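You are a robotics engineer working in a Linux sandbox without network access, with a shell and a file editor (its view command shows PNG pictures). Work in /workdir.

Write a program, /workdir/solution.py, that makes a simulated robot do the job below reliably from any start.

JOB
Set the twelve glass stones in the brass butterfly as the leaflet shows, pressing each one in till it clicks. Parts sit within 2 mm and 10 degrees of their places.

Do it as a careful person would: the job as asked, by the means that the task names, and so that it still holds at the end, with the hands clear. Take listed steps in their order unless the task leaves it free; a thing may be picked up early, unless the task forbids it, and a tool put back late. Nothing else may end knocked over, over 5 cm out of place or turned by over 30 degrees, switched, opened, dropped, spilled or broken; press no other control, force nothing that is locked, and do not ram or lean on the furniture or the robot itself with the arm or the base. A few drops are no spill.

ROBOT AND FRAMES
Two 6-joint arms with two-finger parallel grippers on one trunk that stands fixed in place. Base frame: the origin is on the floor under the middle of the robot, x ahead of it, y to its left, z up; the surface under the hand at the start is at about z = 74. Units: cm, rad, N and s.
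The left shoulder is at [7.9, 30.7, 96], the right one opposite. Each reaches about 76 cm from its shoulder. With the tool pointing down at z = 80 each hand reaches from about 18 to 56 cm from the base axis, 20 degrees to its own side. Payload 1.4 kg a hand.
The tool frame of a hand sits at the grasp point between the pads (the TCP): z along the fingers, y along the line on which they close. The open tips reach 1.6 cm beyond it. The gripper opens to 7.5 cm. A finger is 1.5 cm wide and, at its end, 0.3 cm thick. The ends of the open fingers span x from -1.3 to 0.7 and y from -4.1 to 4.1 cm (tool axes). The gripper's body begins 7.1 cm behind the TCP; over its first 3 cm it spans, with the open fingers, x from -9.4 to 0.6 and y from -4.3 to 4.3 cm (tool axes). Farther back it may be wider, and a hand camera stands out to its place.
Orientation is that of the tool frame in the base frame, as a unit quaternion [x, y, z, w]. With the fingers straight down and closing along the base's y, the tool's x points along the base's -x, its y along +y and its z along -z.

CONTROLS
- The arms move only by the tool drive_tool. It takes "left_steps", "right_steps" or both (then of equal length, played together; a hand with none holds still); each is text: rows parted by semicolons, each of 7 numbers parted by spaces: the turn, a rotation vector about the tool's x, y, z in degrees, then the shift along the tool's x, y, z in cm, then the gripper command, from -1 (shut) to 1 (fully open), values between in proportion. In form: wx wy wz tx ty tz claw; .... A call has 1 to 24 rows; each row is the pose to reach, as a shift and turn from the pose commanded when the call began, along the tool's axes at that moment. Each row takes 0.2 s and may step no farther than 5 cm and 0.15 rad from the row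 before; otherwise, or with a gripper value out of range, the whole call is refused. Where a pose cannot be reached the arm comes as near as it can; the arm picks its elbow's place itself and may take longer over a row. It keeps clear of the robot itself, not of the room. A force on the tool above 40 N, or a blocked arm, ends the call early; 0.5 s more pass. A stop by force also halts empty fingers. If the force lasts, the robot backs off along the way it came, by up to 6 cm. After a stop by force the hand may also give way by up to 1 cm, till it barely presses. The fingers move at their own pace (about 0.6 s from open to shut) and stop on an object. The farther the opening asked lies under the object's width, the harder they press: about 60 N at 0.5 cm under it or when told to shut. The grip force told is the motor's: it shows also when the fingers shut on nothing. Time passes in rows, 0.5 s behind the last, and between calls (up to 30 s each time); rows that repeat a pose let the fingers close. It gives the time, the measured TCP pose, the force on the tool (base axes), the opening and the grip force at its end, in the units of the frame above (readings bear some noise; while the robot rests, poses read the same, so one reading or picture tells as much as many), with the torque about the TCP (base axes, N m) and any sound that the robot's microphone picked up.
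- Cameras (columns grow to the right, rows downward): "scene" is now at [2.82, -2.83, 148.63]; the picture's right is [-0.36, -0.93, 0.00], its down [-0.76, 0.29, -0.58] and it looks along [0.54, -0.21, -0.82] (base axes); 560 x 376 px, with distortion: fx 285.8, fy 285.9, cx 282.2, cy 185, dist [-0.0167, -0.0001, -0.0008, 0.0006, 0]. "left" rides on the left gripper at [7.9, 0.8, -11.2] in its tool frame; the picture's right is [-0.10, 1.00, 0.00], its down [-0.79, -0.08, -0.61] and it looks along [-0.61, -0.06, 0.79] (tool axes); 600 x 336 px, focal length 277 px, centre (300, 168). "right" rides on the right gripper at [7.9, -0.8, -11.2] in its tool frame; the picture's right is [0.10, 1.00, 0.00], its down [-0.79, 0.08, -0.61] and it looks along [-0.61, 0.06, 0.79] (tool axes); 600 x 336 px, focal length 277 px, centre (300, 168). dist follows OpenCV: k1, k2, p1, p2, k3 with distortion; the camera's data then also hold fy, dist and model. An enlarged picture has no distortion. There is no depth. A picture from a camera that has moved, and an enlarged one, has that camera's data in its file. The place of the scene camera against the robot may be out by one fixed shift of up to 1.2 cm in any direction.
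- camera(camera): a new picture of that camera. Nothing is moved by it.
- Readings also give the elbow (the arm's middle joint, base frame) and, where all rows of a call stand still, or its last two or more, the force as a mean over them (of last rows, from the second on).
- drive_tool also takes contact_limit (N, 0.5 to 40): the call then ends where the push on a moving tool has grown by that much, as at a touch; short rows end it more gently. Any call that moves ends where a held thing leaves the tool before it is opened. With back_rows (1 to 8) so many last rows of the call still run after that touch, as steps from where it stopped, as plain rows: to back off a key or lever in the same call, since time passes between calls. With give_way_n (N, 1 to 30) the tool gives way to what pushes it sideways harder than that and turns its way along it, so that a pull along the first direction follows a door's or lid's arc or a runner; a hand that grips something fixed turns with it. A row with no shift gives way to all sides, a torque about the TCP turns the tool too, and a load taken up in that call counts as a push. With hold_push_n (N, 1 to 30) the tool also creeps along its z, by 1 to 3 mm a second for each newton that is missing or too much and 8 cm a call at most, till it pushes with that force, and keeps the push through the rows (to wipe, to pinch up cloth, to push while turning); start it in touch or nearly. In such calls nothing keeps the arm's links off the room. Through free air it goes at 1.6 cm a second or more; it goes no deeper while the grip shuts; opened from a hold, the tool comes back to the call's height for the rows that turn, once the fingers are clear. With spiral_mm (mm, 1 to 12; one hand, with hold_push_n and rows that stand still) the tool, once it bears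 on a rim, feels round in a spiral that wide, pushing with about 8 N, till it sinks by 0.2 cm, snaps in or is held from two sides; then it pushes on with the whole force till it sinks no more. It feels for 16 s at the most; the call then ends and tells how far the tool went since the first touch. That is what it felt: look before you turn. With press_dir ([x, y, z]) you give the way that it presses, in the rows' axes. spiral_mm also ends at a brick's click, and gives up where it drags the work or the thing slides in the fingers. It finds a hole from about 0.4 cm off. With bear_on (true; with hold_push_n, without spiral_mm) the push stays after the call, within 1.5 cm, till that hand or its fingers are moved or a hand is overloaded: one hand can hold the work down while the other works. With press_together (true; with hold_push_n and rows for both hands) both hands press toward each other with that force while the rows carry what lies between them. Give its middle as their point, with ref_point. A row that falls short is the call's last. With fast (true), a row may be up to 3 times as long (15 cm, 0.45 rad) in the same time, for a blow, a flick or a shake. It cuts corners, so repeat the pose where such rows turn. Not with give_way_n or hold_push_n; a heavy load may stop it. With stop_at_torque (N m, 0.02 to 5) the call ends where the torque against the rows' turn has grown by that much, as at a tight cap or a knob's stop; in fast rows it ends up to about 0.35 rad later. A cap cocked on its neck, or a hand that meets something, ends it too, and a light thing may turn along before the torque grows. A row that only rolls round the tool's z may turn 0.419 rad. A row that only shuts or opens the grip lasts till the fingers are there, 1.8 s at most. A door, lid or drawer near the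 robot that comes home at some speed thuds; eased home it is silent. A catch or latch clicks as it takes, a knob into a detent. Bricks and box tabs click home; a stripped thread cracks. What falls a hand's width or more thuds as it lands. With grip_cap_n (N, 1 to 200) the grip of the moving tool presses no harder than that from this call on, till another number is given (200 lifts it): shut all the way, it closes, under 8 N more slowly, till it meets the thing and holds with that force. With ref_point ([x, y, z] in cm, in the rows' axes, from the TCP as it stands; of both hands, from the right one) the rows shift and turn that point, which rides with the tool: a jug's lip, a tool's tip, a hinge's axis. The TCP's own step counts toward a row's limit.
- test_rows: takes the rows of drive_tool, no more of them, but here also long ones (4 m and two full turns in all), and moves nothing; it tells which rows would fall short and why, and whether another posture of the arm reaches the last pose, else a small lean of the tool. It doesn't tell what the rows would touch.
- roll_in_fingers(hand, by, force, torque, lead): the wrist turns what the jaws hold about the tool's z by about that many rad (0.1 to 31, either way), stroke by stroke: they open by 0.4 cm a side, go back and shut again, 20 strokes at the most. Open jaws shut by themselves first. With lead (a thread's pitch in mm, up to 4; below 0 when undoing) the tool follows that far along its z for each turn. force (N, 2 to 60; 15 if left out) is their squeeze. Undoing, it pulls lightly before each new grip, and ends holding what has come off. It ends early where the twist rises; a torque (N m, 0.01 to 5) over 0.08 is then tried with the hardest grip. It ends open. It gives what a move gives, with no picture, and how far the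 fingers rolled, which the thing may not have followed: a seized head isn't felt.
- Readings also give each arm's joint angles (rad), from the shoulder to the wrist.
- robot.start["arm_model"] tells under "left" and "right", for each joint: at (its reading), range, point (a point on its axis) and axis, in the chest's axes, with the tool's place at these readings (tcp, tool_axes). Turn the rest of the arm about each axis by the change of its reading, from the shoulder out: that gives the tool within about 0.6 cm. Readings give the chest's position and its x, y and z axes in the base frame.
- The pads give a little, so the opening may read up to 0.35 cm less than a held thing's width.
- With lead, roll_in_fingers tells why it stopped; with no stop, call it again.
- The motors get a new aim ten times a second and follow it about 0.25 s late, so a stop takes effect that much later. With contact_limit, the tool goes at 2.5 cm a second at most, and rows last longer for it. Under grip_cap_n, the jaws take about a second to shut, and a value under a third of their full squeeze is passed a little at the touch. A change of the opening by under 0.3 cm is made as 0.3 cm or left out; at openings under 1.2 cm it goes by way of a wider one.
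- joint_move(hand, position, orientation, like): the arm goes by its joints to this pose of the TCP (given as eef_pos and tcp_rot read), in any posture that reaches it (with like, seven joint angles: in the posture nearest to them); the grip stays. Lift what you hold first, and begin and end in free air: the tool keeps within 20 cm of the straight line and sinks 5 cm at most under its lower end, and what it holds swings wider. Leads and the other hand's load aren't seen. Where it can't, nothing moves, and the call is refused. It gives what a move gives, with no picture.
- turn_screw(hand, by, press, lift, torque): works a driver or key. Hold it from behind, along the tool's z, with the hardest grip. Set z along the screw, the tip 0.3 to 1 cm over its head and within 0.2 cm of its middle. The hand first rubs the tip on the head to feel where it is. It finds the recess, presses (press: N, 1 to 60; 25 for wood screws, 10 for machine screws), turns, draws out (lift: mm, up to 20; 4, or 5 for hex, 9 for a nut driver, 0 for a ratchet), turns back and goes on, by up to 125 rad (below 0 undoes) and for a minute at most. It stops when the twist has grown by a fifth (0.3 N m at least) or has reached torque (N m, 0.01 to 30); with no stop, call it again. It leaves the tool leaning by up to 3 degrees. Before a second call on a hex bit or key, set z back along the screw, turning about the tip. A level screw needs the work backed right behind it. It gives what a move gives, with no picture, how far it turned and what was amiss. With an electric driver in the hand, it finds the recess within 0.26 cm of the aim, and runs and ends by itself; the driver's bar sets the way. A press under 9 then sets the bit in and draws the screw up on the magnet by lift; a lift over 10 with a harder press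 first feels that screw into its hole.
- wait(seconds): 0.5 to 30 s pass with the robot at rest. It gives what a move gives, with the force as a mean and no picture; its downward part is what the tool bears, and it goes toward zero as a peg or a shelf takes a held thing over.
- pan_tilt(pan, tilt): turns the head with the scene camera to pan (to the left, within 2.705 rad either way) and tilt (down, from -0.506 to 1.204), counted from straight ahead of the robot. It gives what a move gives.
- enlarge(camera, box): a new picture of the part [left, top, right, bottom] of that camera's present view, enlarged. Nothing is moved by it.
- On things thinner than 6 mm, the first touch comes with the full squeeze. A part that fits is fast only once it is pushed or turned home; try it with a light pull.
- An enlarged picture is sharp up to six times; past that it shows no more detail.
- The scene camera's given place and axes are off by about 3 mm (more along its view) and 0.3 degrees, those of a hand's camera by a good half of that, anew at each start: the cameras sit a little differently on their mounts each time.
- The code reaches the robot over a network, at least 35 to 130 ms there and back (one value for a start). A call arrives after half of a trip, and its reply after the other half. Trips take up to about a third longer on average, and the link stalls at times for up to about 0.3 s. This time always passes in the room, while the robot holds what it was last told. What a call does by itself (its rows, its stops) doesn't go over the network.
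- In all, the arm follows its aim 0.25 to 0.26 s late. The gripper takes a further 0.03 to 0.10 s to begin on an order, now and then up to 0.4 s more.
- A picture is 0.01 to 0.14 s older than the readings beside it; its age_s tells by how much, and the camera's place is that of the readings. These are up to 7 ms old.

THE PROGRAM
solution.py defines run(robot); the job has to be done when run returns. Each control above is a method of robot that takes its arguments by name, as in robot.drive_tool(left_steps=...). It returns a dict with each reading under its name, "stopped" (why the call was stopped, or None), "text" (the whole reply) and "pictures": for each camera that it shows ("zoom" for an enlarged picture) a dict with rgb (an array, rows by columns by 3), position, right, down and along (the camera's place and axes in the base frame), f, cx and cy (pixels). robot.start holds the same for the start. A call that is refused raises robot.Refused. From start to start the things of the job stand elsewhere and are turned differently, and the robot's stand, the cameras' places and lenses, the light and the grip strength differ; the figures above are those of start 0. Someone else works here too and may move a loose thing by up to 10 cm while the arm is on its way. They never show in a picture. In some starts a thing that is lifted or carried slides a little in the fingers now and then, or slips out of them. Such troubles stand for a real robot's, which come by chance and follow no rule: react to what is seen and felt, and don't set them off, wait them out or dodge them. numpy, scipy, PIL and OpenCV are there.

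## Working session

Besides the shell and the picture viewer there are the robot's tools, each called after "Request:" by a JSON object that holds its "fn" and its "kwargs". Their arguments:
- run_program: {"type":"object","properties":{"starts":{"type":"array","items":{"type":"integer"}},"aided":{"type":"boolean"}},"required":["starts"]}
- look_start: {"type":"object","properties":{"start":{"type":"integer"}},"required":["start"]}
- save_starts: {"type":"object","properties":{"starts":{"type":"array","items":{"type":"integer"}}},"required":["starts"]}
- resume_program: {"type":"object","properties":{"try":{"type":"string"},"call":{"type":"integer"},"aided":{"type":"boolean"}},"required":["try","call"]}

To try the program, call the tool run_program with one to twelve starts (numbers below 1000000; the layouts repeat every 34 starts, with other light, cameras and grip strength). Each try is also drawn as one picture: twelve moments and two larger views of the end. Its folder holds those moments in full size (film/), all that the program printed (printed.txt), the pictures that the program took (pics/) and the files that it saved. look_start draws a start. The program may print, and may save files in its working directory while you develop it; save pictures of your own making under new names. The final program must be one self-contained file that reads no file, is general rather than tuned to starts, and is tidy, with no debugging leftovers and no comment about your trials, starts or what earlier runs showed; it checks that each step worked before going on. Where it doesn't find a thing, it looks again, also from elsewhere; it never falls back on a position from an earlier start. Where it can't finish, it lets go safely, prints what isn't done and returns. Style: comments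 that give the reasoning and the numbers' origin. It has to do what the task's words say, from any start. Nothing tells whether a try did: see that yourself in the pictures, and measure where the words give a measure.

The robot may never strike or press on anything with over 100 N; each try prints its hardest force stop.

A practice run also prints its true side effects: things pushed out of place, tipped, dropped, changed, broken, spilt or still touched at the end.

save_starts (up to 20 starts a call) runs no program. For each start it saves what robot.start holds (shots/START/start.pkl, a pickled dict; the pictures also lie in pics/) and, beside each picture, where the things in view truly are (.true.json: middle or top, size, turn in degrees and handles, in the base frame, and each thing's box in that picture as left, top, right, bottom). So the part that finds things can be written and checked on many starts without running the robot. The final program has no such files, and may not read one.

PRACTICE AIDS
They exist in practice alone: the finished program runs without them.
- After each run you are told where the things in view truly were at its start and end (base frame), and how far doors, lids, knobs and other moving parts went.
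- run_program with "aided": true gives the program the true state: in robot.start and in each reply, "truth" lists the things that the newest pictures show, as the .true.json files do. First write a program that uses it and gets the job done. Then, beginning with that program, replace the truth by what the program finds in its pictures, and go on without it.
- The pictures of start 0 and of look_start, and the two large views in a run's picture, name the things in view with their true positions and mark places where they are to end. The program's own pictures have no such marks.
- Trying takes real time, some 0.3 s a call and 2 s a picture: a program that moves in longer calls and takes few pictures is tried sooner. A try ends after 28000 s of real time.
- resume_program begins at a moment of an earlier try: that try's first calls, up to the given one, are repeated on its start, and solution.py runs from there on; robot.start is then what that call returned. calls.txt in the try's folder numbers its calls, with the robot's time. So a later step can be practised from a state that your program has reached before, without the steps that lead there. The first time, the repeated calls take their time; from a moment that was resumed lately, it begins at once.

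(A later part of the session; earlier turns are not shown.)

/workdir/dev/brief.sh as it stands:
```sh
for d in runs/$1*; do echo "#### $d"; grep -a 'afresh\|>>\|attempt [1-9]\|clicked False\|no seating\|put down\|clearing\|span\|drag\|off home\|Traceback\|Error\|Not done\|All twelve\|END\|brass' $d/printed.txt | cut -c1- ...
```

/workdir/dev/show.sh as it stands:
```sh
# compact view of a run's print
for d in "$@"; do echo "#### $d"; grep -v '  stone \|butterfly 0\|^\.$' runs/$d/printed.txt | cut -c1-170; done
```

Request:
{"fn": "run_program", "kwargs": {"starts": [3,9,0,27], "aided": true}}

```text
start 3: the program ran to its end; ended at 1722 s after 2487 calls; force stops 0; side effects: none; picture: runs/015_start3/film.png
truly, at the start (base frame, cm): brass butterfly middle [46.0, -6.2, 74.3], turned 178.0 degrees; oval purple stone middle [21.4, 1.5, 75.5], turned 34.0 degrees; long black stone middle [47.6, -12.9, 74.6], turned 2.0 degrees; large round blue stone middle [30.4, 13.7, 74.7], turned -49.0 degrees; large round blue stone middle [23.2, -17.0, 75.5], turned -75.0 degrees; square pink stone middle [50.2, -11.6, 75.3], turned -27.0 degrees; square pink stone middle [38.8, -2.2, 75.0], turned -58.0 degrees; medium round red stone middle [33.7, -19.6, 74.7], turned 81.0 degrees; medium round red stone middle [36.2, -15.3, 75.0], turned 85.0 degrees; six-sided green stone middle [47.3, 6.7, 74.7], turned -64.0 degrees; small round white stone middle [37.8, 5.7, 74.7], turned -164.0 degrees; small round white stone middle [47.8, -24.5, 74.7], turned 154.0 degrees; daisy figure middle [34.7, 22.5, 77.1], turned -90.0 degrees; cream candle middle [40.7, 22.5, 77.9], turned -90.0 degrees; brass candle holder middle [28.7, 22.5, 75.6], turned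 -90.0 degrees; fir figure middle [34.7, 27.8, 77.5], turned -90.0 degrees
truly, at the end (base frame, cm): brass butterfly middle [45.8, -6.3, 74.3], turned 179.0 degrees; oval purple stone middle [45.7, -8.4, 75.0], turned -1.0 degrees; long black stone middle [45.8, -3.4, 75.0], turned 179.0 degrees; large round blue stone middle [40.5, -9.4, 75.0], turned -91.0 degrees; large round blue stone middle [50.9, -9.5, 75.0], turned -136.0 degrees; square pink stone middle [55.0, -12.5, 75.1], turned -91.0 degrees; square pink stone middle [36.4, -12.3, 75.1], turned -91.0 degrees; medium round red stone middle [36.4, -8.5, 75.0], turned 89.0 degrees; medium round red stone middle [55.0, -8.7, 75.0], turned 44.0 degrees; six-sided green stone middle [50.2, -2.7, 75.0], turned -61.0 degrees; small round white stone middle [52.7, 0.4, 75.0], turned 179.0 degrees; small round white stone middle [39.1, 0.6, 75.0], turned -158.0 degrees; pink mailer left front ear middle [21.5, -57.8, 74.1], turned to -0.0 degrees (shut 90.0, open 0.0); pink mailer left wall top middle [29.7, -53.0, 74.1], turned to -0.0 degrees (shut 90.0, open 0.0); pink mailer left outer wall middle [29.7, -56.5, 74.1], turned to -0.0 degrees (shut 90.0, open 0.0); pink mailer left inner wall middle [29.7, -49.6, 74.1], turned to -0.0 degrees (shut 90.0, open 0.0)
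truly, parts that move: pink mailer left outer wall turns from 90 (shut) to 0 (open) degrees: -0 at the start, -0 to -0 on the way, -0 at the end; pink mailer left wall top turns from 90 (shut) to 0 (open) degrees: -0 at the start, -0 to -0 on the way, -0 at the end; pink mailer left inner wall turns from 90 (shut) to 0 (open) degrees: -0 at the start, -0 to -0 on the way, -0 at the end; pink mailer front wall turns from 90 (shut) to 0 (open) degrees: 0 at the start, 0 to 0 on the way, 0 at the end; pink mailer left front ear turns from 90 (shut) to 0 (open) degrees: -0 at the start, -0 to -0 on the way, -0 at the end; pink mailer left lid wing turns from 90 (shut) to 0 (open) degrees: 0 at the start, 0 to 0 on the way, 0 at the end
erfly 0.68 889 [46.08 -7.11 73.52] 178.971166192911
#1901   stone green [ 17.33 -21.33] 0.99
#1922  found green [ 17.11 -21.57  74.53] tilt 30 score 1.15 colour 1.00 TRUE [ 17.2 -20.5  75.1] 31
Looking afresh: neither hand can get at the green stone.
#1993 butterfly 0.68 890 [46.08 -7.11 73.52] 178.9709504332271
#2009   stone green [ 17.33 -21.33] 0.99
   >> 2026 ["right hand out of reach, approached as far as the arm can: row 19 (row 19: the arm would meet the robot's body; short by 0.3 cm and 0.052 rad)"]
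Looking afresh: out of reach.
#2030 butterfly 0.68 890 [46.08 -7.11 73.52] 178.9715775922134
#2046   stone green [ 17.33 -21.33] 0.99
#2067  found green [ 17.11 -21.56  74.52] tilt 30 score 1.13 colour 1.00 TRUE [ 17.2 -20.5  75.1] 31
Looking afresh: neither hand can get at the green stone.
#2138 butterfly 0.68 888 [46.08 -7.11 73.52] 178.97118282049388
#2154   stone green [ 17.33 -21.33] 0.99
   >> 2171 ["right hand out of reach, approached as far as the arm can: row 22 (row 22: the arm would meet the robot's body; short by 0.4 cm and 0.07 rad)"]
Looking afresh: out of reach.
#2175 butterfly 0.68 887 [46.08 -7.11 73.52] 178.97098813328967
#2191   stone green [ 17.33 -21.33] 0.99
#2212  found green [ 17.12 -21.56  74.53] tilt 30 score 1.14 colour 1.00 TRUE [ 17.2 -20.5  75.1] 31
Looking afresh: neither hand can get at the green stone.
#2283 butterfly 0.68 888 [46.08 -7.11 73.52] 178.97106986025145
#2299   stone green [ 17.33 -21.33] 0.99
   >> 2316 ["right hand out of reach, approached as far as the arm can: row 22 (row 22: the arm would meet the robot's body; short by 0.4 cm and 0.07 rad)"]
Looking afresh: out of reach.
#2320 butterfly 0.68 888 [46.08 -7.11 73.52] 178.97050821793206
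#2336   stone green [ 17.33 -21.33] 0.99
#2357  found green [ 17.11 -21.55  74.54] tilt 30 score 1.15 colour 1.00 TRUE [ 17.2 -20.5  75.1] 31
Looking afresh: neither hand can get at the green stone.
#2428 butterfly 0.68 889 [46.08 -7.11 73.52] 178.97101700652578
#2444   stone green [ 17.33 -21.33] 0.99
   >> 2461 ["right hand out of reach, approached as far as the arm can: row 19 (row 19: the arm would meet the robot's body; short by 0.3 cm and 0.07 rad)"]
Looking afresh: out of reach.
#2462 == bezel 10 white
#2465 butterfly 0.68 888 [46.08 -7.11 73.52] 178.97102297040885
#2475 == bezel 11 white
#2477 butterfly 0.68 888 [46.08 -7.11 73.52] 178.9714538665473
#2487 off home None
Not done: stones not set: green.
.
.
.
.
.
.
.
.
.
.
.
.
END done 11 calls 2487 real 1693 cpu 256

start 9: the program ran to its end; ended at 846 s after 619 calls; force stops 1, the hardest at 40 N; side effects: none; picture: runs/015_start9/film.png
truly, at the start (base frame, cm): brass butterfly middle [45.1, -26.8, 74.3], turned 95.0 degrees; oval purple stone middle [48.7, -9.0, 74.7], turned -1.0 degrees; long black stone middle [47.1, -16.9, 74.9], turned 20.0 degrees; large round blue stone middle [46.3, -0.7, 74.7], turned 66.0 degrees; large round blue stone middle [41.3, -23.2, 75.4], turned -45.0 degrees; square pink stone middle [35.1, -5.2, 74.7], turned -27.0 degrees; square pink stone middle [32.0, -28.7, 74.7], turned -41.0 degrees; medium round red stone middle [33.5, -22.6, 74.7], turned -49.0 degrees; medium round red stone middle [29.9, -39.0, 74.7], turned 97.0 degrees; six-sided green stone middle [34.9, 10.6, 74.7], turned 107.0 degrees; six-sided green stone middle [43.4, -9.2, 74.7], turned 19.0 degrees; small round white stone middle [26.1, 0.8, 75.5], turned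 -57.0 degrees; small round white stone middle [40.5, -3.6, 74.7], turned -92.0 degrees; ladybird figure middle [34.7, 33.4, 77.4], turned -90.0 degrees; brass candle holder middle [28.7, 33.4, 75.6], turned -90.0 degrees; cream candle middle [40.7, 33.4, 77.9], turned -90.0 degrees
truly, at the end (base frame, cm): brass butterfly middle [45.4, -26.8, 74.3], turned 93.0 degrees; oval purple stone middle [43.3, -26.9, 75.0], turned -87.0 degrees; long black stone middle [48.3, -26.7, 75.0], turned 93.0 degrees; large round blue stone middle [42.0, -21.8, 75.0], turned 48.0 degrees; large round blue stone middle [42.5, -32.2, 75.0], turned -64.0 degrees; square pink stone middle [38.8, -17.9, 75.1], turned -88.0 degrees; square pink stone middle [39.8, -36.4, 75.1], turned 3.0 degrees; medium round red stone middle [42.6, -17.7, 75.0], turned 25.0 degrees; medium round red stone middle [43.6, -36.2, 75.0], turned 138.0 degrees; six-sided green stone middle [48.8, -22.2, 75.0], turned 93.0 degrees; six-sided green stone middle [49.3, -31.0, 75.0], turned -27.0 degrees; small round white stone middle [51.8, -19.7, 75.0], turned -132.0 degrees; small round white stone middle [52.5, -33.2, 75.0], turned -133.0 degrees; pink mailer left front ear middle [21.5, -62.8, 74.1], turned to -0.0 degrees (shut 90.0, open 0.0); pink mailer left inner wall middle [29.7, -54.6, 74.1], turned to -0.0 degrees (shut 90.0, open 0.0); pink mailer left wall top middle [29.7, -58.0, 74.1], turned to -0.0 degrees (shut 90.0, open 0.0)
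truly, parts that move: pink mailer left wall top turns from 90 (shut) to 0 (open) degrees: -0 at the start, -0 to -0 on the way, -0 at the end; pink mailer left inner wall turns from 90 (shut) to 0 (open) degrees: -0 at the start, -0 to -0 on the way, -0 at the end; pink mailer left outer wall turns from 90 (shut) to 0 (open) degrees: -0 at the start, -0 to -0 on the way, -0 at the end; pink mailer left front ear turns from 90 (shut) to 0 (open) degrees: -0 at the start, -0 to -0 on the way, -0 at the end; pink mailer left lid wing turns from 90 (shut) to 0 (open) degrees: 0 at the start, 0 to 0 on the way, 0 at the end
 [ 0.96  0.58  1.94  0.43  0.07 -0.23] width 1.4
#477   again [ 0.06 -0.01 -0.02] tilt 1 score 1.17
#484   width 1.16 [0.05 0.09 0.31]
#486   held [ 0.   -0.02  0.23] rot [-5.  1.  0.] score 1.66
#486   seating cost 0.0 lean 17 q [ 0.24  0.89  1.36  0.68 -0.05 -0.06]
#490   held [0. 0. 0.] rot [0. 0. 0.] score 1.03
#490   sight 323 [-0.02  0.07  0.04] [0.1 0.1 0.2]
   >> 495 ['stopped in row 4 (right hand): the held thing left the tool; the commanded pose is now the measured one']
Looking afresh: stopped in row 4 (right hand): the held thing left the tool; the commanded pose is now the measured one.
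#502 butterfly 0.67 873 [ 45.84 -27.59  73.62] 93.03324305438885
#512   stone white [ 52.5  -20.67] 0.78
#515  found white [ 52.01 -20.34  74.7 ] tilt 81 score 1.03 colour 0.98 TRUE [ 51.7 -19.6  75.1] 80
#516   grasp cost 7.1 lean 52 q [ 0.41  0.8   1.82  0.03 -0.73  0.79] width 1.4
#519   again [-0.06 -0.01 -0.22] tilt 78 score 0.98
#523   width 1.25 [0.11 0.11 0.12]
#525   held [0.06 0.01 0.05] rot [ 0.  0. -2.] score 0.85
#525   no seating inf
#526   put down at [ 40.   -10.    74.05] lean -28 tilt 1 cost 1.7
#538  found white [39.88 -9.87 74.36] tilt 1 score 1.12 colour 1.00 TRUE [39.8 -9.3 74.7] 0
#539   grasp cost 0.0 lean 16 q [ 0.53  0.7   1.78  0.47  0.04 -0.12] width 1.4
#542   again [ 0.08 -0.14 -0.06] tilt 1 score 1.32
   >> 550 ['stopped in row 1 (right hand): the force on the tool passed its limit at 40 N (the readings are from after the stop); the commanded pose is now the measured one']
Looking afresh: stopped in row 1 (right hand): the force on the tool passed its limit at 40 N (the readings are from after the stop); the commanded pose is now the measured one.
#557 butterfly 0.68 892 [ 45.84 -27.59  73.62] 93.03121827585838
#567   stone white [42.  -9.5] 0.73
#571  found white [41.53 -9.39 74.38] tilt 1 score 1.18 colour 1.00 TRUE [41.5 -8.8 74.7] 0
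#572   grasp cost 0.0 lean 16 q [ 0.52  0.75  1.69  0.51  0.03 -0.06] width 1.4
#577   again [ 0.11 -0.14 -0.06] tilt 1 score 1.19
#585   width 1.25 [-0.04 -0.14 -0.09]
#587   held [ 0.15 -0.02  0.2 ] rot [-0. -0. -1.] score 1.54
#587   seating cost 0.0 lean 15 q [ 0.21  0.94  1.27  0.74  0.02 -0.04]
#592   held [0. 0. 0.] rot [0. 0. 0.] score 0.66
#592   sight 324 [0.1  0.02 0.04] [ 0.2 -0.2  0. ]
#599   attempt 0 clicked True
#609 butterfly 0.67 875 [ 45.82 -27.6   73.62] 93.10653344190575
#619 off home None
All twelve stones are set.
.
.
.
.
.
.
.
.
.
.
.
.
END done 12 calls 619 real 802 cpu 66

start 0: the program ran to its end; ended at 1786 s after 1500 calls; force stops 0; side effects: none; picture: runs/015_start0/film.png
truly, at the start (base frame, cm): brass butterfly middle [63.3, -16.1, 74.3], turned -91.0 degrees; oval purple stone middle [62.9, -7.9, 74.9], turned 46.0 degrees; long black stone middle [60.3, -15.9, 75.4], turned 51.0 degrees; large round blue stone middle [41.9, 9.9, 74.7], turned 93.0 degrees; large round blue stone middle [62.9, 3.9, 74.7], turned 162.0 degrees; square pink stone middle [43.9, -29.1, 75.5], turned -11.0 degrees; square pink stone middle [39.7, -28.5, 75.5], turned 105.0 degrees; medium round red stone middle [67.2, -10.6, 75.3], turned 22.0 degrees; medium round red stone middle [53.6, -37.5, 74.7], turned 20.0 degrees; six-sided green stone middle [31.2, -7.4, 74.7], turned -92.0 degrees; six-sided green stone middle [48.8, -23.4, 74.7], turned 99.0 degrees; small round white stone middle [32.6, -14.6, 74.7], turned -93.0 degrees; small round white stone middle [48.9, -19.3, 74.7], turned 40.0 degrees; brass candle holder middle [43.7, 33.4, 75.6], turned -90.0 degrees; brass candle holder middle [43.7, 28.1,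 75.6], turned -90.0 degrees; ladybird figure middle [49.7, 33.4, 77.4], turned -90.0 degrees
truly, at the end (base frame, cm): brass butterfly middle [62.5, -18.7, 74.3], turned -94.0 degrees; oval purple stone middle [64.7, -18.9, 75.0], turned 86.0 degrees; long black stone middle [59.7, -18.6, 75.0], turned 86.0 degrees; large round blue stone middle [65.3, -24.2, 75.0], turned 63.0 degrees; large round blue stone middle [66.0, -13.8, 75.0], turned 108.0 degrees; square pink stone middle [69.3, -9.9, 75.1], turned -4.0 degrees; square pink stone middle [68.0, -28.4, 75.1], turned 86.0 degrees; medium round red stone middle [65.5, -9.6, 75.0], turned 18.0 degrees; medium round red stone middle [64.3, -28.2, 75.0], turned 19.0 degrees; six-sided green stone middle [58.6, -22.9, 75.0], turned -94.0 degrees; six-sided green stone middle [59.2, -14.1, 75.0], turned 86.0 degrees; small round white stone middle [56.3, -11.5, 75.0], turned -92.0 degrees; small round white stone middle [55.3, -25.1, 75.0], turned -27.0 degrees; pink mailer left front ear middle [36.5, -62.8, 74.1], turned to -0.0 degrees (shut 90.0, open 0.0); pink mailer front wall middle [36.4, -73.0, 74.1], turned to 0.0 degrees (shut 90.0, open 0.0); pink mailer left inner wall middle [44.7, -54.6, 74.1], turned to -0.0 degrees (shut 90.0, open 0.0)
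truly, parts that move: pink mailer left front ear turns from 90 (shut) to 0 (open) degrees: -0 at the start, -0 to -0 on the way, -0 at the end; pink mailer front wall turns from 90 (shut) to 0 (open) degrees: 0 at the start, 0 to 0 on the way, 0 at the end; pink mailer left inner wall turns from 90 (shut) to 0 (open) degrees: -0 at the start, -0 to -0 on the way, -0 at the end; pink mailer left wall top turns from 90 (shut) to 0 (open) degrees: -0 at the start, -0 to -0 on the way, -0 at the end; pink mailer left lid wing turns from 90 (shut) to 0 (open) degrees: 0 at the start, 0 to 0 on the way, 0 at the end
90
#1327   grasp cost 13.3 lean 40 q [ 0.68  0.33  2.63 -0.36 -0.44  0.66] width 1.4
#1331   again [-0.04  0.1  -0.11] tilt 90 score 1.05
#1339   width 1.25 [-0.15 -0.01 -0.23]
#1341   held [-0.09  0.    0.12] rot [-1.  1. -0.] score 1.28
#1341   no seating inf
#1342   put down at [ 40. -14.  75.] lean -36 tilt 13 cost 2.1
#1353  found white [ 40.23 -14.38  75.47] tilt 1 score 1.13 colour 0.98 TRUE [ 41.5 -14.5  75.5] 0
#1354   grasp cost 0.0 lean 16 q [ 0.4   0.6   1.9   0.38 -0.01  0.09] width 1.4
#1357   again [ 0.   -0.01 -0.17] tilt 1 score 1.09
#1362   width 1.25 [0.14 0.03 0.04]
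#1364   held [-0.13  0.    0.25] rot [-0.  1. -0.] score 1.08
#1364   seating cost 0.0 lean 18 q [ 0.25  0.8   1.53  0.52 -0.02  0.1 ]
#1368   held [0. 0. 0.] rot [0. 0. 0.] score 0.83
#1368   sight 354 [-0.16 -0.01  0.03] [0.1 0.  0.2]
#1372    press 10 False [0.8, -0.4, 12.0] [-0.25 -0.16 -0.02]
#1373    press 16 True [0.8, 0.1, 16.9] [-0.33 -0.18 -0.16]
#1374   attempt 0 clicked True
#1377 == bezel 11 white
#1380  found white [37.96 -2.1  75.52] tilt 1 score 1.09 colour 1.00 TRUE [39.2 -2.3 75.5] 0
#1381   grasp cost 0.0 lean 16 q [0.69 0.74 1.66 0.49 0.01 0.02] width 1.4
#1385   again [ 0.02 -0.11 -0.07] tilt 1 score 1.15
#1393   width 0.00 [0.28 0.08 0.74]
Looking afresh: the fingers did not take the white stone squarely.
#1400 butterfly 0.71 851 [ 56.19 -25.08  73.8 ] -88.69640590246483
#1410   stone white [39. -2.] 0.67
#1414  found white [38.08 -2.13 75.52] tilt 1 score 1.17 colour 0.99 TRUE [39.3 -2.2 75.5] 0
#1415   grasp cost 0.1 lean 16 q [ 0.68  0.76  1.6   0.61  0.2  -0.76] width 1.4
#1420   again [ 0.11 -0.02 -0.08] tilt 1 score 1.10
#1428   width 1.25 [ 0.03 -0.21 -0.12]
#1430   held [0.01 0.01 0.16] rot [-0.  0.  0.] score 1.17
#1430   seating cost 0.0 lean 16 q [-0.05  0.79  1.55  0.54 -0.05  0.17]
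#1434   held [0. 0. 0.] rot [0. 0. 0.] score 0.73
#1434   sight 345 [-0.15 -0.02 -0.02] [-0.2 -0.   0. ]
#1441    press 10 False [-3.4, 0.9, 10.8] [-0.27 -0.02  0.09]
#1442    press 16 True [1.4, 0.1, 17.0] [-0.37  0.06 -0.05]
#1443   attempt 0 clicked True
#1449 butterfly 0.7 832 [ 56.19 -25.06  73.8 ] -88.78440237749633
#1459 off home [-6.23 -9.23 -0.  ]
#1459  drag by black right cost 0.9
#1463   sight 443 [-0.1   0.06 -0.01] [-0.1 -0.2  0.1]
#1470   width 1.72 of 1.74
#1479 butterfly 0.69 791 [ 61.64 -18.5   73.8 ] -93.87015403342758
#1489 off home [-0.78 -2.66 -0.  ]
All twelve stones are set.
.
.
.
.
.
.
.
.
.
.
.
.
END done 12 calls 1489 real 1562 cpu 179

start 27: the program ran to its end; ended at 6062 s after 3602 calls; force stops 0; side effects: none; picture: runs/015_start27/film.png
truly, at the start (base frame, cm): brass butterfly middle [58.1, 4.8, 74.3], turned -84.0 degrees; oval purple stone middle [36.3, 4.3, 75.5], turned 155.0 degrees; long black stone middle [47.9, -1.5, 74.7], turned 164.0 degrees; large round blue stone middle [31.9, -8.7, 74.7], turned -131.0 degrees; large round blue stone middle [46.1, 25.3, 74.7], turned -22.0 degrees; square pink stone middle [53.8, -12.4, 74.7], turned -159.0 degrees; square pink stone middle [36.0, 24.8, 74.7], turned 107.0 degrees; medium round red stone middle [59.5, 19.7, 74.7], turned 76.0 degrees; medium round red stone middle [31.0, 10.0, 74.7], turned -165.0 degrees; six-sided green stone middle [47.2, 2.0, 74.7], turned -32.0 degrees; six-sided green stone middle [60.7, -16.2, 74.7], turned -98.0 degrees; small round white stone middle [63.7, -6.1, 75.0], turned -66.0 degrees; small round white stone middle [37.1, -11.5, 75.5], turned 7.0 degrees; bracelet box middle [49.7, -29.5, 74.9],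 turned -4.0 degrees; beige bead board middle [39.7, 2.0, 74.4], turned -90.0 degrees; brass candle holder middle [43.7, 32.5, 75.6], turned -90.0 degrees
truly, at the end (base frame, cm): brass butterfly middle [57.6, 5.2, 74.3], turned -96.0 degrees; oval purple stone middle [59.8, 4.9, 75.0], turned -96.0 degrees; long black stone middle [48.3, -20.2, 74.7], turned 103.0 degrees; large round blue stone middle [60.2, -0.4, 75.0], turned -141.0 degrees; large round blue stone middle [61.3, 10.0, 75.0], turned -51.0 degrees; square pink stone middle [62.7, -4.8, 75.1], turned 173.0 degrees; square pink stone middle [64.7, 13.7, 75.1], turned 84.0 degrees; medium round red stone middle [61.0, 14.1, 75.0], turned 174.0 degrees; medium round red stone middle [59.0, -4.4, 75.0], turned 174.0 degrees; six-sided green stone middle [54.5, 9.9, 75.0], turned -96.0 degrees; six-sided green stone middle [53.5, 1.2, 75.0], turned -97.0 degrees; small round white stone middle [50.2, -0.9, 75.0], turned -75.0 degrees; small round white stone middle [51.6, 12.6, 75.0], turned 39.0 degrees; pink mailer front wall middle [36.4, -58.0, 74.1], turned to 0.0 degrees (shut 90.0, open 0.0); pink mailer left front ear middle [36.5, -47.8, 74.1], turned to -0.0 degrees (shut 90.0, open 0.0); pink mailer right front ear middle [36.5, -68.3, 74.1], turned to -0.0 degrees (shut 90.0, open 0.0)
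truly, parts that move: pink mailer left front ear turns from 90 (shut) to 0 (open) degrees: -0 at the start, -0 to -0 on the way, -0 at the end; pink mailer front wall turns from 90 (shut) to 0 (open) degrees: 0 at the start, 0 to 0 on the way, 0 at the end; pink mailer right front ear turns from 90 (shut) to 0 (open) degrees: -0 at the start, -0 to -0 on the way, -0 at the end; pink mailer left inner wall turns from 90 (shut) to 0 (open) degrees: -0 at the start, -0 to -0 on the way, -0 at the end; pink mailer left outer wall turns from 90 (shut) to 0 (open) degrees: -0 at the start, -0 to -0 on the way, -0 at the end; pink mailer left wall top turns from 90 (shut) to 0 (open) degrees: -0 at the start, -0 to -0 on the way, -0 at the end
 16 True [1.1, -1.0, 16.9] [-0.68 -0.07 -0.66]
#3489   attempt 0 clicked True
#3492 == bezel 2 blue
#3495  found blue [45.78 25.96 74.21] tilt 1 score 1.22 colour 0.94 TRUE [46.1 25.3 74.7] 0
#3496   grasp cost 0.3 lean 28 q [-0.15  0.52  2.14 -0.04  0.14 -0.24] width 2.7
#3499   again [-0.02 -0.12 -0.1 ] tilt 0 score 1.03
#3503   width 2.64 [0.09 0.02 0.04]
#3505   held [ 0.03 -0.01 -0.11] rot [0. 0. 0.] score 1.37
#3505   seating cost 0.3 lean 29 q [-0.35  1.1   0.99  0.49  0.    0.03]
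#3510   held [0. 0. 0.] rot [0. 0. 0.] score 0.96
#3510   sight 597 [-0.13 -0.42 -0.01] [-0.1 -0.2 -0.4]
#3516    press 10 False [-0.8, 0.0, 11.9] [-0.29  0.18 -0.24]
#3517    press 16 True [0.1, -0.2, 16.5] [-0.56  0.23 -0.6 ]
#3518   attempt 0 clicked True
#3521 == bezel 3 blue
#3528  found blue [31.51 -8.45 74.2 ] tilt 1 score 1.23 colour 0.98 TRUE [31.9 -8.7 74.7] 0
#3529   grasp cost 1.5 lean 40 q [ 0.69  0.36  2.64 -0.55 -0.01  0.01] width 2.7
#3532   again [-0.   -0.03  0.01] tilt 1 score 0.91
#3540   width 2.64 [-0.04  0.11  0.04]
#3542   held [-0.03  0.   -0.02] rot [ 0. -0.  0.] score 1.07
#3542   seating cost 0.4 lean 40 q [0.5  1.11 1.05 0.29 0.   0.01]
#3546   held [0. 0. 0.] rot [0. 0. 0.] score 0.73
#3546   sight 625 [ 0.09 -0.21  0.11] [-0.  -0.2 -0.3]
#3552    press 10 False [1.8, 1.4, 12.3] [-0.34 -0.16 -0.23]
#3553    press 16 True [0.5, 1.4, 18.2] [-0.58 -0.35 -0.58]
#3554   attempt 0 clicked True
#3557 == bezel 4 pink
#3562  found pink [35.51 25.25 74.28] tilt 1 score 1.13 colour 1.00 TRUE [36.  24.8 74.7] 0
#3563   grasp cost 0.6 lean 36 q [-0.31  0.25  2.69 -0.39  0.32 -0.43] width 1.8
#3566   again [-0.    0.08 -0.02] tilt 1 score 0.88
#3569   width 1.68 [ 0.2  -0.04  0.04]
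#3571   held [ 0.06 -0.01 -0.01] rot [-0.  0.  0.] score 1.16
#3571   seating cost 0.3 lean 37 q [-0.29  1.08  1.09  0.28  0.08 -0.07]
#3575   held [0. 0. 0.] rot [0. 0. 0.] score 0.58
#3575   sight 261 [-0.13  0.22  0.08] [-0.  -0.3  0.1]
#3582    press 10 False [0.7, -0.2, 13.0] [-0.46  0.28 -0.39]
#3583    press 16 True [-4.3, 2.1, 18.0] [-0.78  0.26 -0.79]
#3584   attempt 0 clicked True
#3587 == bezel 5 pink
#3587 == bezel 6 red
#3587 == bezel 7 red
#3587 == bezel 8 green
#3587 == bezel 9 green
#3587 == bezel 10 white
#3587 == bezel 11 white
#3592 butterfly 0.68 855 [57.5   5.49 73.67] -96.3694973719807
#3602   stone black [ 48.   -19.83] 0.87
#3602 off home [-0.51  0.39  0.  ]
Not done: stones not set: black.
.
.
.
.
.
.
.
.
.
.
.
.
END done 11 calls 3602 real 6087 cpu 2035
```

```bash
cd /workdir; sh dev/brief.sh 015_start9; sh dev/brief.sh 015_start0; sh dev/brief.sh 015_start3 | head -40
```

```text
#### runs/015_start9
#56  clearing blue
#74   put down at [ 46.   -46.    73.91] lean 16 tilt 0 cost 1.3
#184   no seating inf
#185   put down at [ 46.   -44.    73.91] lean 16 tilt 0 cost 1.2
Looking afresh: the red stone is not where it was seen.
#314   no seating inf
#315   put down at [ 34.   -12.    74.43] lean 52 tilt 95 cost 5.1
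#340   no seating inf
#341   put down at [34.    2.   74.47] lean 52 tilt 14 cost 2.6
   >> 495 ['stopped in row 4 (right hand): the held thing left the tool; the commanded pose is now the measured one']
Looking afresh: stopped in row 4 (right hand): the held thing left the tool; the commanded pose is now the measured one.
#525   no seating inf
#526   put down at [ 40.   -10.    74.05] lean -28 tilt 1 cost 1.7
   >> 550 ['stopped in row 1 (right hand): the force on the tool passed its limit at 40 N (the readings are from after the stop); the commanded pose i
Looking afresh: stopped in row 1 (right hand): the force on the tool passed its limit at 40 N (the readings are from after the stop); the commanded po
#619 off home None
All twelve stones are set.
END done 12 calls 619 real 802 cpu 66
#### runs/015_start0
#17 span 67.1 -> 57.3 [ -7. -11.   0.] turn 0 ['purple', 'green', 'white']
#46   put down at [40.  -8.  74.9] lean 36 tilt 2 cost 1.0
#70   put down at [ 40.  -16.   74.9] lean 12 tilt 1 cost 0.9
#95   put down at [38.   -2.   74.89] lean 16 tilt 1 cost 1.3
#102  drag by green right cost 0.9
#187  clearing red
#206   put down at [40.   -8.   74.89] lean 28 tilt 1 cost 0.9
#243   no seating inf
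#244   put down at [38.    2.   74.89] lean 40 tilt 1 cost 3.0
   >> 491 ["right hand out of reach, approached as far as the arm can: row 2 (row 2: the arm would meet the robot's body; short by 0.6 cm and 0.0 rad)
Looking afresh: out of reach.
   >> 512 ["right hand out of reach, approached as far as the arm can: row 1 (row 1: the arm would meet the robot's body; short by 1.3 cm and 0.017 ra
Looking afresh: out of reach.
   >> 534 ["right hand out of reach, approached as far as the arm can: row 1 (row 1: the arm would meet the robot's body; short by 1.2 cm and 0.017 ra
Looking afresh: out of reach.
   >> 556 ["right hand out of reach, approached as far as the arm can: row 1 (row 1: the arm would meet the robot's body; short by 1.6 cm and 0.035 ra
Looking afresh: it found no way there; nothing moved.
   >> 576 ["right hand out of reach, approached as far as the arm can: row 1 (row 1: the arm would meet the robot's body; short by 0.9 cm and 0.017 ra
Looking afresh: out of reach.
   >> 598 ["right hand out of reach, approached as far as the arm can: row 1 (row 1: the arm would meet the robot's body; short by 1.5 cm and 0.035 ra
Looking afresh: out of reach.
   >> 620 ["right hand out of reach, approached as far as the arm can: row 1 (row 1: the arm would meet the robot's body; short by 1.3 cm and 0.017 ra
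Looking afresh: out of reach.
   >> 642 ["right hand out of reach, approached as far as the arm can: row 1 (row 1: the arm would meet the robot's body; short by 1.5 cm and 0.035 ra
Looking afresh: out of reach.
   >> 664 ["right hand out of reach, approached as far as the arm can: row 1 (row 1: the arm would meet the robot's body; short by 1.2 cm and 0.017 ra
Looking afresh: out of reach.
   >> 685 ["right hand out of reach, approached as far as the arm can: row 1 (row 1: the arm would meet the robot's body; short by 1.7 cm and 0.035 ra
Looking afresh: it found no way there; nothing moved.
   >> 706 ["right hand out of reach, approached as far as the arm can: row 1 (row 1: the arm would meet the robot's body; short by 1.2 cm and 0.017 ra
Looking afresh: it found no way there; nothing moved.
   >> 727 ["right hand out of reach, approached as far as the arm can: row 2 (row 2: the arm would meet the robot's body; short by 0.5 cm and 0.0 rad)
Looking afresh: out of reach.
   >> 752 ["right hand out of reach, approached as far as the arm can: row 2 (row 2: the arm would meet the robot's body; short by 0.5 cm and 0.0 rad)
Looking afresh: out of reach.
   >> 776 ["right hand out of reach, approached as far as the arm can: row 1 (row 1: the arm would meet the robot's body; short by 1.6 cm and 0.035 ra
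Looking afresh: it found no way there; nothing moved.
   >> 796 ["right hand out of reach, approached as far as the arm can: row 1 (row 1: the arm would meet the robot's body; short by 0.7 cm and 0.017 ra
Looking afresh: out of reach.
   >> 817 ["right hand out of reach, approached as far as the arm can: row 1 (row 1: the arm would meet the robot's body; short by 1.8 cm and 0.035 ra
Looking afresh: it found no way there; nothing moved.
   >> 838 ["right hand out of reach, approached as far as the arm can: row 1 (row 1: the arm would meet the robot's body; short by 0.6 cm and 0.017 ra
Looking afresh: out of reach.
   >> 860 ["right hand out of reach, approached as far as the arm can: row 1 (row 1: the arm would meet the robot's body; short by 0.4 cm and 0.0 rad)
Looking afresh: out of reach.
   >> 881 ["right hand out of reach, approached as far as the arm can: row 1 (row 1: the arm would meet the robot's body; short by 1.4 cm and 0.035 ra
Looking afresh: out of reach.
   >> 902 ["right hand out of reach, approached as far as the arm can: row 1 (row 1: the arm would meet the robot's body; short by 1.8 cm and 0.035 ra
Looking afresh: out of reach.
   >> 923 ["right hand out of reach, approached as far as the arm can: row 1 (row 1: the arm would meet the robot's body; short by 1.5 cm and 0.035 ra
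Looking afresh: out of reach.
   >> 944 ["right hand out of reach, approached as far as the arm can: row 1 (row 1: the arm would meet the robot's body; short by 1.4 cm and 0.035 ra
Looking afresh: it found no way there; nothing moved.
   >> 964 ["right hand out of reach, approached as far as the arm can: row 1 (row 1: the arm would meet the robot's body; short by 1.2 cm and 0.017 ra
Looking afresh: out of reach.
   >> 985 ["right hand out of reach, approached as far as the arm can: row 1 (row 1: the arm would meet the robot's body; short by 1.5 cm and 0.035 ra
Looking afresh: it found no way there; nothing moved.
   >> 1005 ["right hand out of reach, approached as far as the arm can: row 2 (row 2: the arm would meet the robot's body; short by 0.7 cm and 0.0 rad
Looking afresh: out of reach.
   >> 1026 ["right hand out of reach, approached as far as the arm can: row 1 (row 1: the arm would meet the robot's body; short by 1.6 cm and 0.035 r
Looking afresh: it found no way there; nothing moved.
   >> 1046 ["right hand out of reach, approached as far as the arm can: row 1 (row 1: the arm would meet the robot's body; short by 0.5 cm and 0.0 rad
Looking afresh: out of reach.
   >> 1068 ["right hand out of reach, approached as far as the arm can: row 1 (row 1: the arm would meet the robot's body; short by 1.4 cm and 0.035 r
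Looking afresh: out of reach.
   >> 1091 ["right hand out of reach, approached as far as the arm can: row 2 (row 2: the arm would meet the robot's body; short by 0.7 cm and 0.0 rad
Looking afresh: out of reach.
   >> 1112 ["right hand out of reach, approached as far as the arm can: row 1 (row 1: the arm would meet the robot's body; short by 1.5 cm and 0.017 r
Looking afresh: it found no way there; nothing moved.
   >> 1132 ["right hand out of reach, approached as far as the arm can: row 1 (row 1: the arm would meet the robot's body; short by 0.3 cm and 0.0 rad
Looking afresh: out of reach.
   >> 1154 ["right hand out of reach, approached as far as the arm can: row 1 (row 1: the arm would meet the robot's body; short by 1.3 cm and 0.017 r
Looking afresh: out of reach.
   >> 1175 ["right hand out of reach, approached as far as the arm can: row 1 (row 1: the arm would meet the robot's body; short by 0.9 cm and 0.017 r
Looking afresh: out of reach.
   >> 1196 ["right hand out of reach, approached as far as the arm can: row 1 (row 1: the arm would meet the robot's body; short by 1.6 cm and 0.035 r
Looking afresh: it found no way there; nothing moved.
   >> 1220 ["right hand out of reach, approached as far as the arm can: row 2 (row 2: the arm would meet the robot's body; short by 0.4 cm and 0.0 rad
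Looking afresh: out of reach.
   >> 1244 ["right hand out of reach, approached as far as the arm can: row 1 (row 1: the arm would meet the robot's body; short by 1.1 cm and 0.017 r
Looking afresh: out of reach.
   >> 1266 ["right hand out of reach, approached as far as the arm can: row 1 (row 1: the arm would meet the robot's body; short by 1.3 cm and 0.017 r
Looking afresh: out of reach.
   >> 1287 ["right hand out of reach, approached as far as the arm can: row 1 (row 1: the arm would meet the robot's body; short by 1.2 cm and 0.017 r
Looking afresh: out of reach.
   >> 1309 ["right hand out of reach, approached as far as the arm can: row 1 (row 1: the arm would meet the robot's body; short by 1.6 cm and 0.035 r
Looking afresh: it found no way there; nothing moved.
#1341   no seating inf
#1342   put down at [ 40. -14.  75.] lean -36 tilt 13 cost 2.1
Looking afresh: the fingers did not take the white stone squarely.
#1459 off home [-6.23 -9.23 -0.  ]
#1459  drag by black right cost 0.9
#1489 off home [-0.78 -2.66 -0.  ]
All twelve stones are set.
END done 12 calls 1489 real 1562 cpu 179
#### runs/015_start3
#42   no seating inf
#43   put down at [ 46.   -32.    74.09] lean 52 tilt 38 cost 4.7
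#117  clearing pink
#132   put down at [ 46.   -32.    73.81] lean 8 tilt 1 cost 0.7
#224  clearing red
#242   put down at [ 46.   -32.    73.86] lean 8 tilt 5 cost 0.7
   >> 382 ["right hand out of reach, approached as far as the arm can: row 19 (row 19: the arm would meet the robot's body; short by 0.3 cm and 0.052 
Looking afresh: out of reach.
Looking afresh: neither hand can get at the green stone.
   >> 540 ["right hand out of reach, approached as far as the arm can: row 19 (row 19: the arm would meet the robot's body; short by 0.3 cm and 0.052 
Looking afresh: out of reach.
Looking afresh: neither hand can get at the green stone.
   >> 685 ["right hand out of reach, approached as far as the arm can: row 22 (row 22: the arm would meet the robot's body; short by 0.4 cm and 0.07 r
Looking afresh: out of reach.
Looking afresh: neither hand can get at the green stone.
   >> 830 ["right hand out of reach, approached as far as the arm can: row 19 (row 19: the arm would meet the robot's body; short by 0.4 cm and 0.07 r
Looking afresh: out of reach.
Looking afresh: neither hand can get at the green stone.
   >> 975 ["right hand out of reach, approached as far as the arm can: row 19 (row 19: the arm would meet the robot's body; short by 0.3 cm and 0.052 
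Looking afresh: out of reach.
Looking afresh: neither hand can get at the green stone.
   >> 1120 ["right hand out of reach, approached as far as the arm can: row 19 (row 19: the arm would meet the robot's body; short by 0.3 cm and 0.052
Looking afresh: out of reach.
Looking afresh: neither hand can get at the green stone.
   >> 1265 ["right hand out of reach, approached as far as the arm can: row 21 (row 21: the arm would meet the robot's body; short by 0.3 cm and 0.052
Looking afresh: out of reach.
Looking afresh: neither hand can get at the green stone.
Looking afresh: neither hand can get at the green stone.
   >> 1591 ["right hand out of reach, approached as far as the arm can: row 19 (row 19: the arm would meet the robot's body; short by 0.4 cm and 0.07 
Looking afresh: out of reach.
Looking afresh: neither hand can get at the green stone.
   >> 1736 ["right hand out of reach, approached as far as the arm can: row 19 (row 19: the arm would meet the robot's body; short by 0.3 cm and 0.052
Looking afresh: out of reach.
Looking afresh: neither hand can get at the green stone.
   >> 1881 ["right hand out of reach, approached as far as the arm can: row 21 (row 21: the arm would meet the robot's body; short by 0.3 cm and 0.052
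Looking afresh: out of reach.
Looking afresh: neither hand can get at the green stone.
   >> 2026 ["right hand out of reach, approached as far as the arm can: row 19 (row 19: the arm would meet the robot's body; short by 0.3 cm and 0.052
Looking afresh: out of reach.
```

```bash
cd /workdir; sh dev/show.sh 015_start27 | head -130
```

```text
#### 015_start27
#16 == bezel 0 black
#16 span 64.8 -> 61.1 [-1.  0.  0.] turn -15 ['green', 'black', 'white']
#27 calibrated right 5 [-0.1  0.3  0.3 -0.7 -0.9  0.9] [-0.38  0.52 -0.33] [ 0.23  0.01 -0.36] 1.6
#30  found green [46.99  2.34 74.25] tilt 0 score 0.87 colour 1.00 TRUE [47.2  2.  74.7] 0
#31   grasp cost 6.6 lean 20 q [ 0.63  1.08  1.03  0.82  0.29 -0.89] width 2.2
#34   again [ 0.08 -0.22 -0.14] tilt 1 score 0.96
#38   width 2.04 [-0.08 -0.03  0.07]
#40   held [ 0.03 -0.01 -0.14] rot [0. 1. 0.] score 1.37
#41   put down at [40.   -6.   74.76] lean 20 tilt 1 cost 0.7
#51  found black [48.   -1.28 73.88] tilt 176 score 0.76 colour 1.00 TRUE [47.9 -1.5 74.7] 180
#52   grasp cost 19.9 lean 40 q [ 0.72  0.88  1.56  0.26 -0.54  0.82] width 3.4
#56   again [-0.23  0.18  0.07] tilt 172 score 0.21
#56  found black [47.57 -0.99 73.85] tilt 40 score 0.80 colour 0.75 TRUE [47.9 -1.5 74.7] 180
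#57   grasp cost 7.1 lean 40 q [ 0.59  0.77  1.85 -0.17  0.05 -0.06] width 3.4
#61   again [-0.01  0.04 -0.04] tilt 41 score 0.04
#61  found black [47.39 -1.61 73.63] tilt 50 score 0.61 colour 0.99 TRUE [47.9 -1.5 74.7] 180
#62   grasp cost 8.2 lean 8 q [ 0.54  1.15  0.93  1.05 -0.12  1.4 ] width 1.3
#66   again [-0.07 -0.08 -0.01] tilt 52 score 0.04
#66  found black [48.08 -1.51 74.  ] tilt 6 score 0.73 colour 1.00 TRUE [47.9 -1.5 74.7] 180
Looking afresh: the views of the black stone disagree.
#82 span 64.8 -> 61.1 [-1.  0.  0.] turn -15 ['black', 'white']
#86  found black [47.9  -0.96 73.89] tilt 178 score 0.79 colour 1.00 TRUE [47.9 -1.5 74.7] 180
#87   grasp cost 20.2 lean 40 q [ 0.73  0.9   1.51  0.33 -0.57  0.89] width 3.4
#90   again [-0.28 -0.25 -0.24] tilt 178 score 0.33
#90  found black [46.65 -0.99 74.19] tilt 31 score 0.59 colour 0.70 TRUE [47.9 -1.5 74.7] 180
#91   grasp cost 6.5 lean 12 q [ 0.6   1.09  1.02  0.88 -0.12  0.66] width 3.4
#95   again [-0.17  0.04 -0.13] tilt 31 score 0.16
#95  found black [47.81 -1.18 74.03] tilt 177 score 0.85 colour 1.00 TRUE [47.9 -1.5 74.7] 180
#96   grasp cost 19.6 lean 40 q [ 0.72  0.87  1.56  0.27 -0.54  0.83] width 3.4
#100   again [-0.04  0.06 -0.07] tilt 172 score 0.22
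#100  found black [46.76 -1.01 74.16] tilt 30 score 0.61 colour 0.73 TRUE [47.9 -1.5 74.7] 180
Looking afresh: the views of the black stone disagree.
#116 span 64.8 -> 61.1 [-1.  0.  0.] turn -15 ['black', 'white']
#120  found black [47.87 -1.05 73.89] tilt 176 score 0.77 colour 1.00 TRUE [47.9 -1.5 74.7] 180
#121   grasp cost 19.9 lean 40 q [ 0.72  0.88  1.55  0.27 -0.54  0.82] width 3.4
#124   again [-0.14 -0.09 -0.26] tilt 178 score 0.28
#124  found black [47.61 -1.09 73.79] tilt 94 score 0.60 colour 0.75 TRUE [47.9 -1.5 74.7] 180
#125   grasp cost 15.5 lean 12 q [ 0.59  1.12  0.98  0.87 -0.11  0.61] width 3.4
#129   again [ 0.38 -0.04 -0.19] tilt 93 score 0.07
#129  found black [47.9  -1.22 73.97] tilt 176 score 0.80 colour 1.00 TRUE [47.9 -1.5 74.7] 180
#130   grasp cost 19.6 lean 40 q [ 0.72  0.87  1.57  0.25 -0.53  0.81] width 3.4
#134   again [-0.07  0.09 -0.05] tilt 173 score 0.14
#134  found black [47.71 -1.28 73.7 ] tilt 38 score 0.67 colour 0.73 TRUE [47.9 -1.5 74.7] 180
Looking afresh: the views of the black stone disagree.
#150 span 64.8 -> 61.1 [-1.  0.  0.] turn -15 ['black', 'white']
#154  found black [47.84 -1.02 73.87] tilt 175 score 0.80 colour 1.00 TRUE [47.9 -1.5 74.7] 180
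#155   grasp cost 19.9 lean 40 q [ 0.72  0.88  1.56  0.26 -0.54  0.82] width 3.4
#159   again [ 0.01 -0.24 -0.17] tilt 178 score 0.26
#159  found black [47.8  -1.22 73.88] tilt 93 score 0.64 colour 0.68 TRUE [47.9 -1.5 74.7] 180
#160   grasp cost 15.4 lean 16 q [ 0.6   1.05  1.11  0.75 -0.15  0.61] width 3.4
#164   again [ 0.36 -0.02 -0.09] tilt 93 score 0.13
#164  found black [47.86 -1.34 74.06] tilt 178 score 0.81 colour 1.00 TRUE [47.9 -1.5 74.7] 180
#165   grasp cost 19.5 lean 40 q [ 0.72  0.88  1.53  0.31 -0.56  0.87] width 3.4
#169   again [-0.08  0.17  0.03] tilt 179 score 0.51
#169  found black [47.32 -1.09 73.77] tilt 79 score 0.57 colour 0.83 TRUE [47.9 -1.5 74.7] 180
Looking afresh: the views of the black stone disagree.
#185 span 64.8 -> 61.1 [-1.  0.  0.] turn -15 ['black', 'white']
#189  found black [47.84 -1.03 73.88] tilt 176 score 0.81 colour 1.00 TRUE [47.9 -1.5 74.7] 180
#190   grasp cost 19.9 lean 40 q [ 0.72  0.88  1.55  0.27 -0.54  0.82] width 3.4
#193   again [-0.1  -0.12 -0.22] tilt 177 score 0.36
#193  found black [47.68 -1.06 73.84] tilt 90 score 0.62 colour 0.67 TRUE [47.9 -1.5 74.7] 180
#194   grasp cost 15.3 lean 16 q [ 0.6   1.05  1.12  0.75 -0.15  0.6 ] width 3.4
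#198   again [ 0.39 -0.09 -0.3 ] tilt 89 score 0.13
#198  found black [47.83 -1.31 74.08] tilt 178 score 0.80 colour 1.00 TRUE [47.9 -1.5 74.7] 180
#199   grasp cost 19.8 lean 44 q [ 0.75  0.87  1.59  0.23 -0.63  0.87] width 3.4
#203   again [-0.12  0.14  0.03] tilt 179 score 0.47
#203  found black [47.61 -1.08 73.81] tilt 27 score 0.62 colour 0.58 TRUE [47.9 -1.5 74.7] 180
Looking afresh: the views of the black stone disagree.
#219 span 64.8 -> 61.1 [-1.  0.  0.] turn -15 ['black', 'white']
#223  found black [47.83 -1.04 73.86] tilt 176 score 0.77 colour 1.00 TRUE [47.9 -1.5 74.7] 180
#224   grasp cost 19.9 lean 40 q [ 0.72  0.88  1.55  0.27 -0.54  0.82] width 3.4
#227   again [-0.12 -0.14 -0.21] tilt 179 score 0.32
#227  found black [46.55 -1.   74.29] tilt 30 score 0.69 colour 0.68 TRUE [47.9 -1.5 74.7] 180
#228   grasp cost 6.8 lean 12 q [ 0.61  1.08  1.04  0.82  0.02 -0.02] width 3.4
#232   again [-0.03  0.2  -0.08] tilt 32 score -0.00
#232  found black [47.86 -1.33 74.05] tilt 179 score 0.75 colour 1.00 TRUE [47.9 -1.5 74.7] 180
#233   grasp cost 20.0 lean 40 q [ 0.72  0.88  1.54  0.3  -0.56  0.86] width 3.4
#237   again [-0.15  0.13  0.05] tilt 179 score 0.52
#237  found black [46.48 -0.92 74.28] tilt 31 score 0.56 colour 0.74 TRUE [47.9 -1.5 74.7] 180
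Looking afresh: the views of the black stone disagree.
#253 span 64.8 -> 61.1 [-1.  0.  0.] turn -15 ['black', 'white']
#257  found black [47.83 -1.04 73.87] tilt 176 score 0.81 colour 1.00 TRUE [47.9 -1.5 74.7] 180
#258   grasp cost 19.9 lean 40 q [ 0.72  0.88  1.55  0.27 -0.54  0.82] width 3.4
#261   again [-0.12 -0.11 -0.24] tilt 178 score 0.31
#261  found black [47.61 -1.05 73.79] tilt 96 score 0.57 colour 0.72 TRUE [47.9 -1.5 74.7] 180
#262   grasp cost 15.5 lean 16 q [ 0.61  1.05  1.12  0.75 -0.15  0.61] width 3.4
#266   again [ 0.27 -0.13 -0.14] tilt 94 score 0.10
#266  found black [47.84 -1.36 74.1 ] tilt 178 score 0.79 colour 1.00 TRUE [47.9 -1.5 74.7] 180
#267   grasp cost 19.8 lean 44 q [ 0.74  0.87  1.59  0.23 -0.63  0.87] width 3.4
#271   again [-0.15  0.18  0.02] tilt 179 score 0.47
#271  found black [47.36 -1.22 73.92] tilt 27 score 0.62 colour 0.55 TRUE [47.9 -1.5 74.7] 180
Looking afresh: the views of the black stone disagree.
#287 span 64.8 -> 61.1 [-1.  0.  0.] turn -15 ['black', 'white']
#291  found black [47.9  -0.93 73.84] tilt 178 score 0.78 colour 1.00 TRUE [47.9 -1.5 74.7] 180
#292   grasp cost 20.1 lean 40 q [ 0.73  0.9   1.51  0.33 -0.57  0.89] width 3.4
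#295   again [-0.23 -0.21 -0.2 ] tilt 179 score 0.26
#295  found black [45.73 -0.62 74.74] tilt 106 score 0.66 colour 0.60 TRUE [47.9 -1.5 74.7] 180
#296   grasp cost 16.2 lean 12 q [ 0.62  1.03  1.12  0.79 -0.01  0.13] width 3.4
#300   again [0.06 0.02 0.01] tilt 107 score 0.04
#300  found black [47.78 -1.4  74.15] tilt 179 score 0.77 colour 1.00 TRUE [47.9 -1.5 74.7] 180
#301   grasp cost 19.8 lean 40 q [ 0.72  0.88  1.54  0.31 -0.56  0.87] width 3.4
#305   again [ 0.21  0.22 -0.14] tilt 180 score 0.42
#305  found black [46.64 -0.97 74.19] tilt 31 score 0.58 colour 0.74 TRUE [47.9 -1.5 74.7] 180
Looking afresh: the views of the black stone disagree.
#321 span 64.8 -> 61.1 [-1.  0.  0.] turn -15 ['black', 'white']
#325  found black [47.86 -1.05 73.88] tilt 176 score 0.78 colour 1.00 TRUE [47.9 -1.5 74.7] 180
#326   grasp cost 19.9 lean 40 q [ 0.72  0.88  1.55  0.26 -0.54  0.82] width 3.4
#329   again [-0.08 -0.1  -0.28] tilt 172 score 0.25
#329  found black [45.6  -0.94 74.75] tilt 75 score 0.71 colour 0.57 TRUE [47.9 -1.5 74.7] 180
#330   grasp cost 7.9 lean 40 q [ 0.63  0.71  1.91 -0.17 -0.01  0.02] width 3.4
#334   again [-0.19 -0.19  0.26] tilt 76 score 0.22
#334  found black [45.33 -2.75 74.99] tilt 97 score 0.55 colour 1.00 TRUE [47.9 -1.5 74.7] 180
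#335   grasp cost 16.9 lean 8 q [ 0.57  1.03  1.11  0.9  -0.08  0.7 ] width 1.4
#339   again [ 0.12 -0.02 -0.1 ] tilt 97 score 0.02
#339  found black [47.99 -1.24 74.04] tilt 5 score 0.59 colour 1.00 TRUE [47.9 -1.5 74.7] 180
Looking afresh: the views of the black stone disagree.
#352 span 64.8 -> 61.1 [-1.  0.  0.] turn -15 ['black', 'white']
#356  found black [47.85 -1.05 73.9 ] tilt 176 score 0.79 colour 1.00 TRUE [47.9 -1.5 74.7] 180
#357   grasp cost 19.9 lean 40 q [ 0.72  0.88  1.55  0.27 -0.54  0.82] width 3.4
#360   again [-0.14 -0.09 -0.23] tilt 175 score 0.33
#360  found black [46.8  -1.   74.14] tilt 30 score 0.56 colour 0.72 TRUE [47.9 -1.5 74.7] 180
#361   grasp cost 6.4 lean 12 q [ 0.59  1.09  1.01  0.87 -0.11  0.61] width 3.4
#365   again [-0.04 -0.1  -0.35] tilt 31 score 0.18
#365  found black [47.95 -1.3  73.97] tilt 176 score 0.82 colour 1.00 TRUE [47.9 -1.5 74.7] 180
#366   grasp cost 19.6 lean 40 q [ 0.72  0.87  1.56  0.26 -0.54  0.81] width 3.4
#370   again [-0.19  0.1   0.12] tilt 179 score 0.56
#370  found black [47.48 -1.17 73.85] tilt 36 score 0.68 colour 0.75 TRUE [47.9 -1.5 74.7] 180
Looking afresh: the views of the black stone disagree.
#386 span 64.8 -> 61.1 [-1.  0.  0.] turn -15 ['black', 'white']
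```

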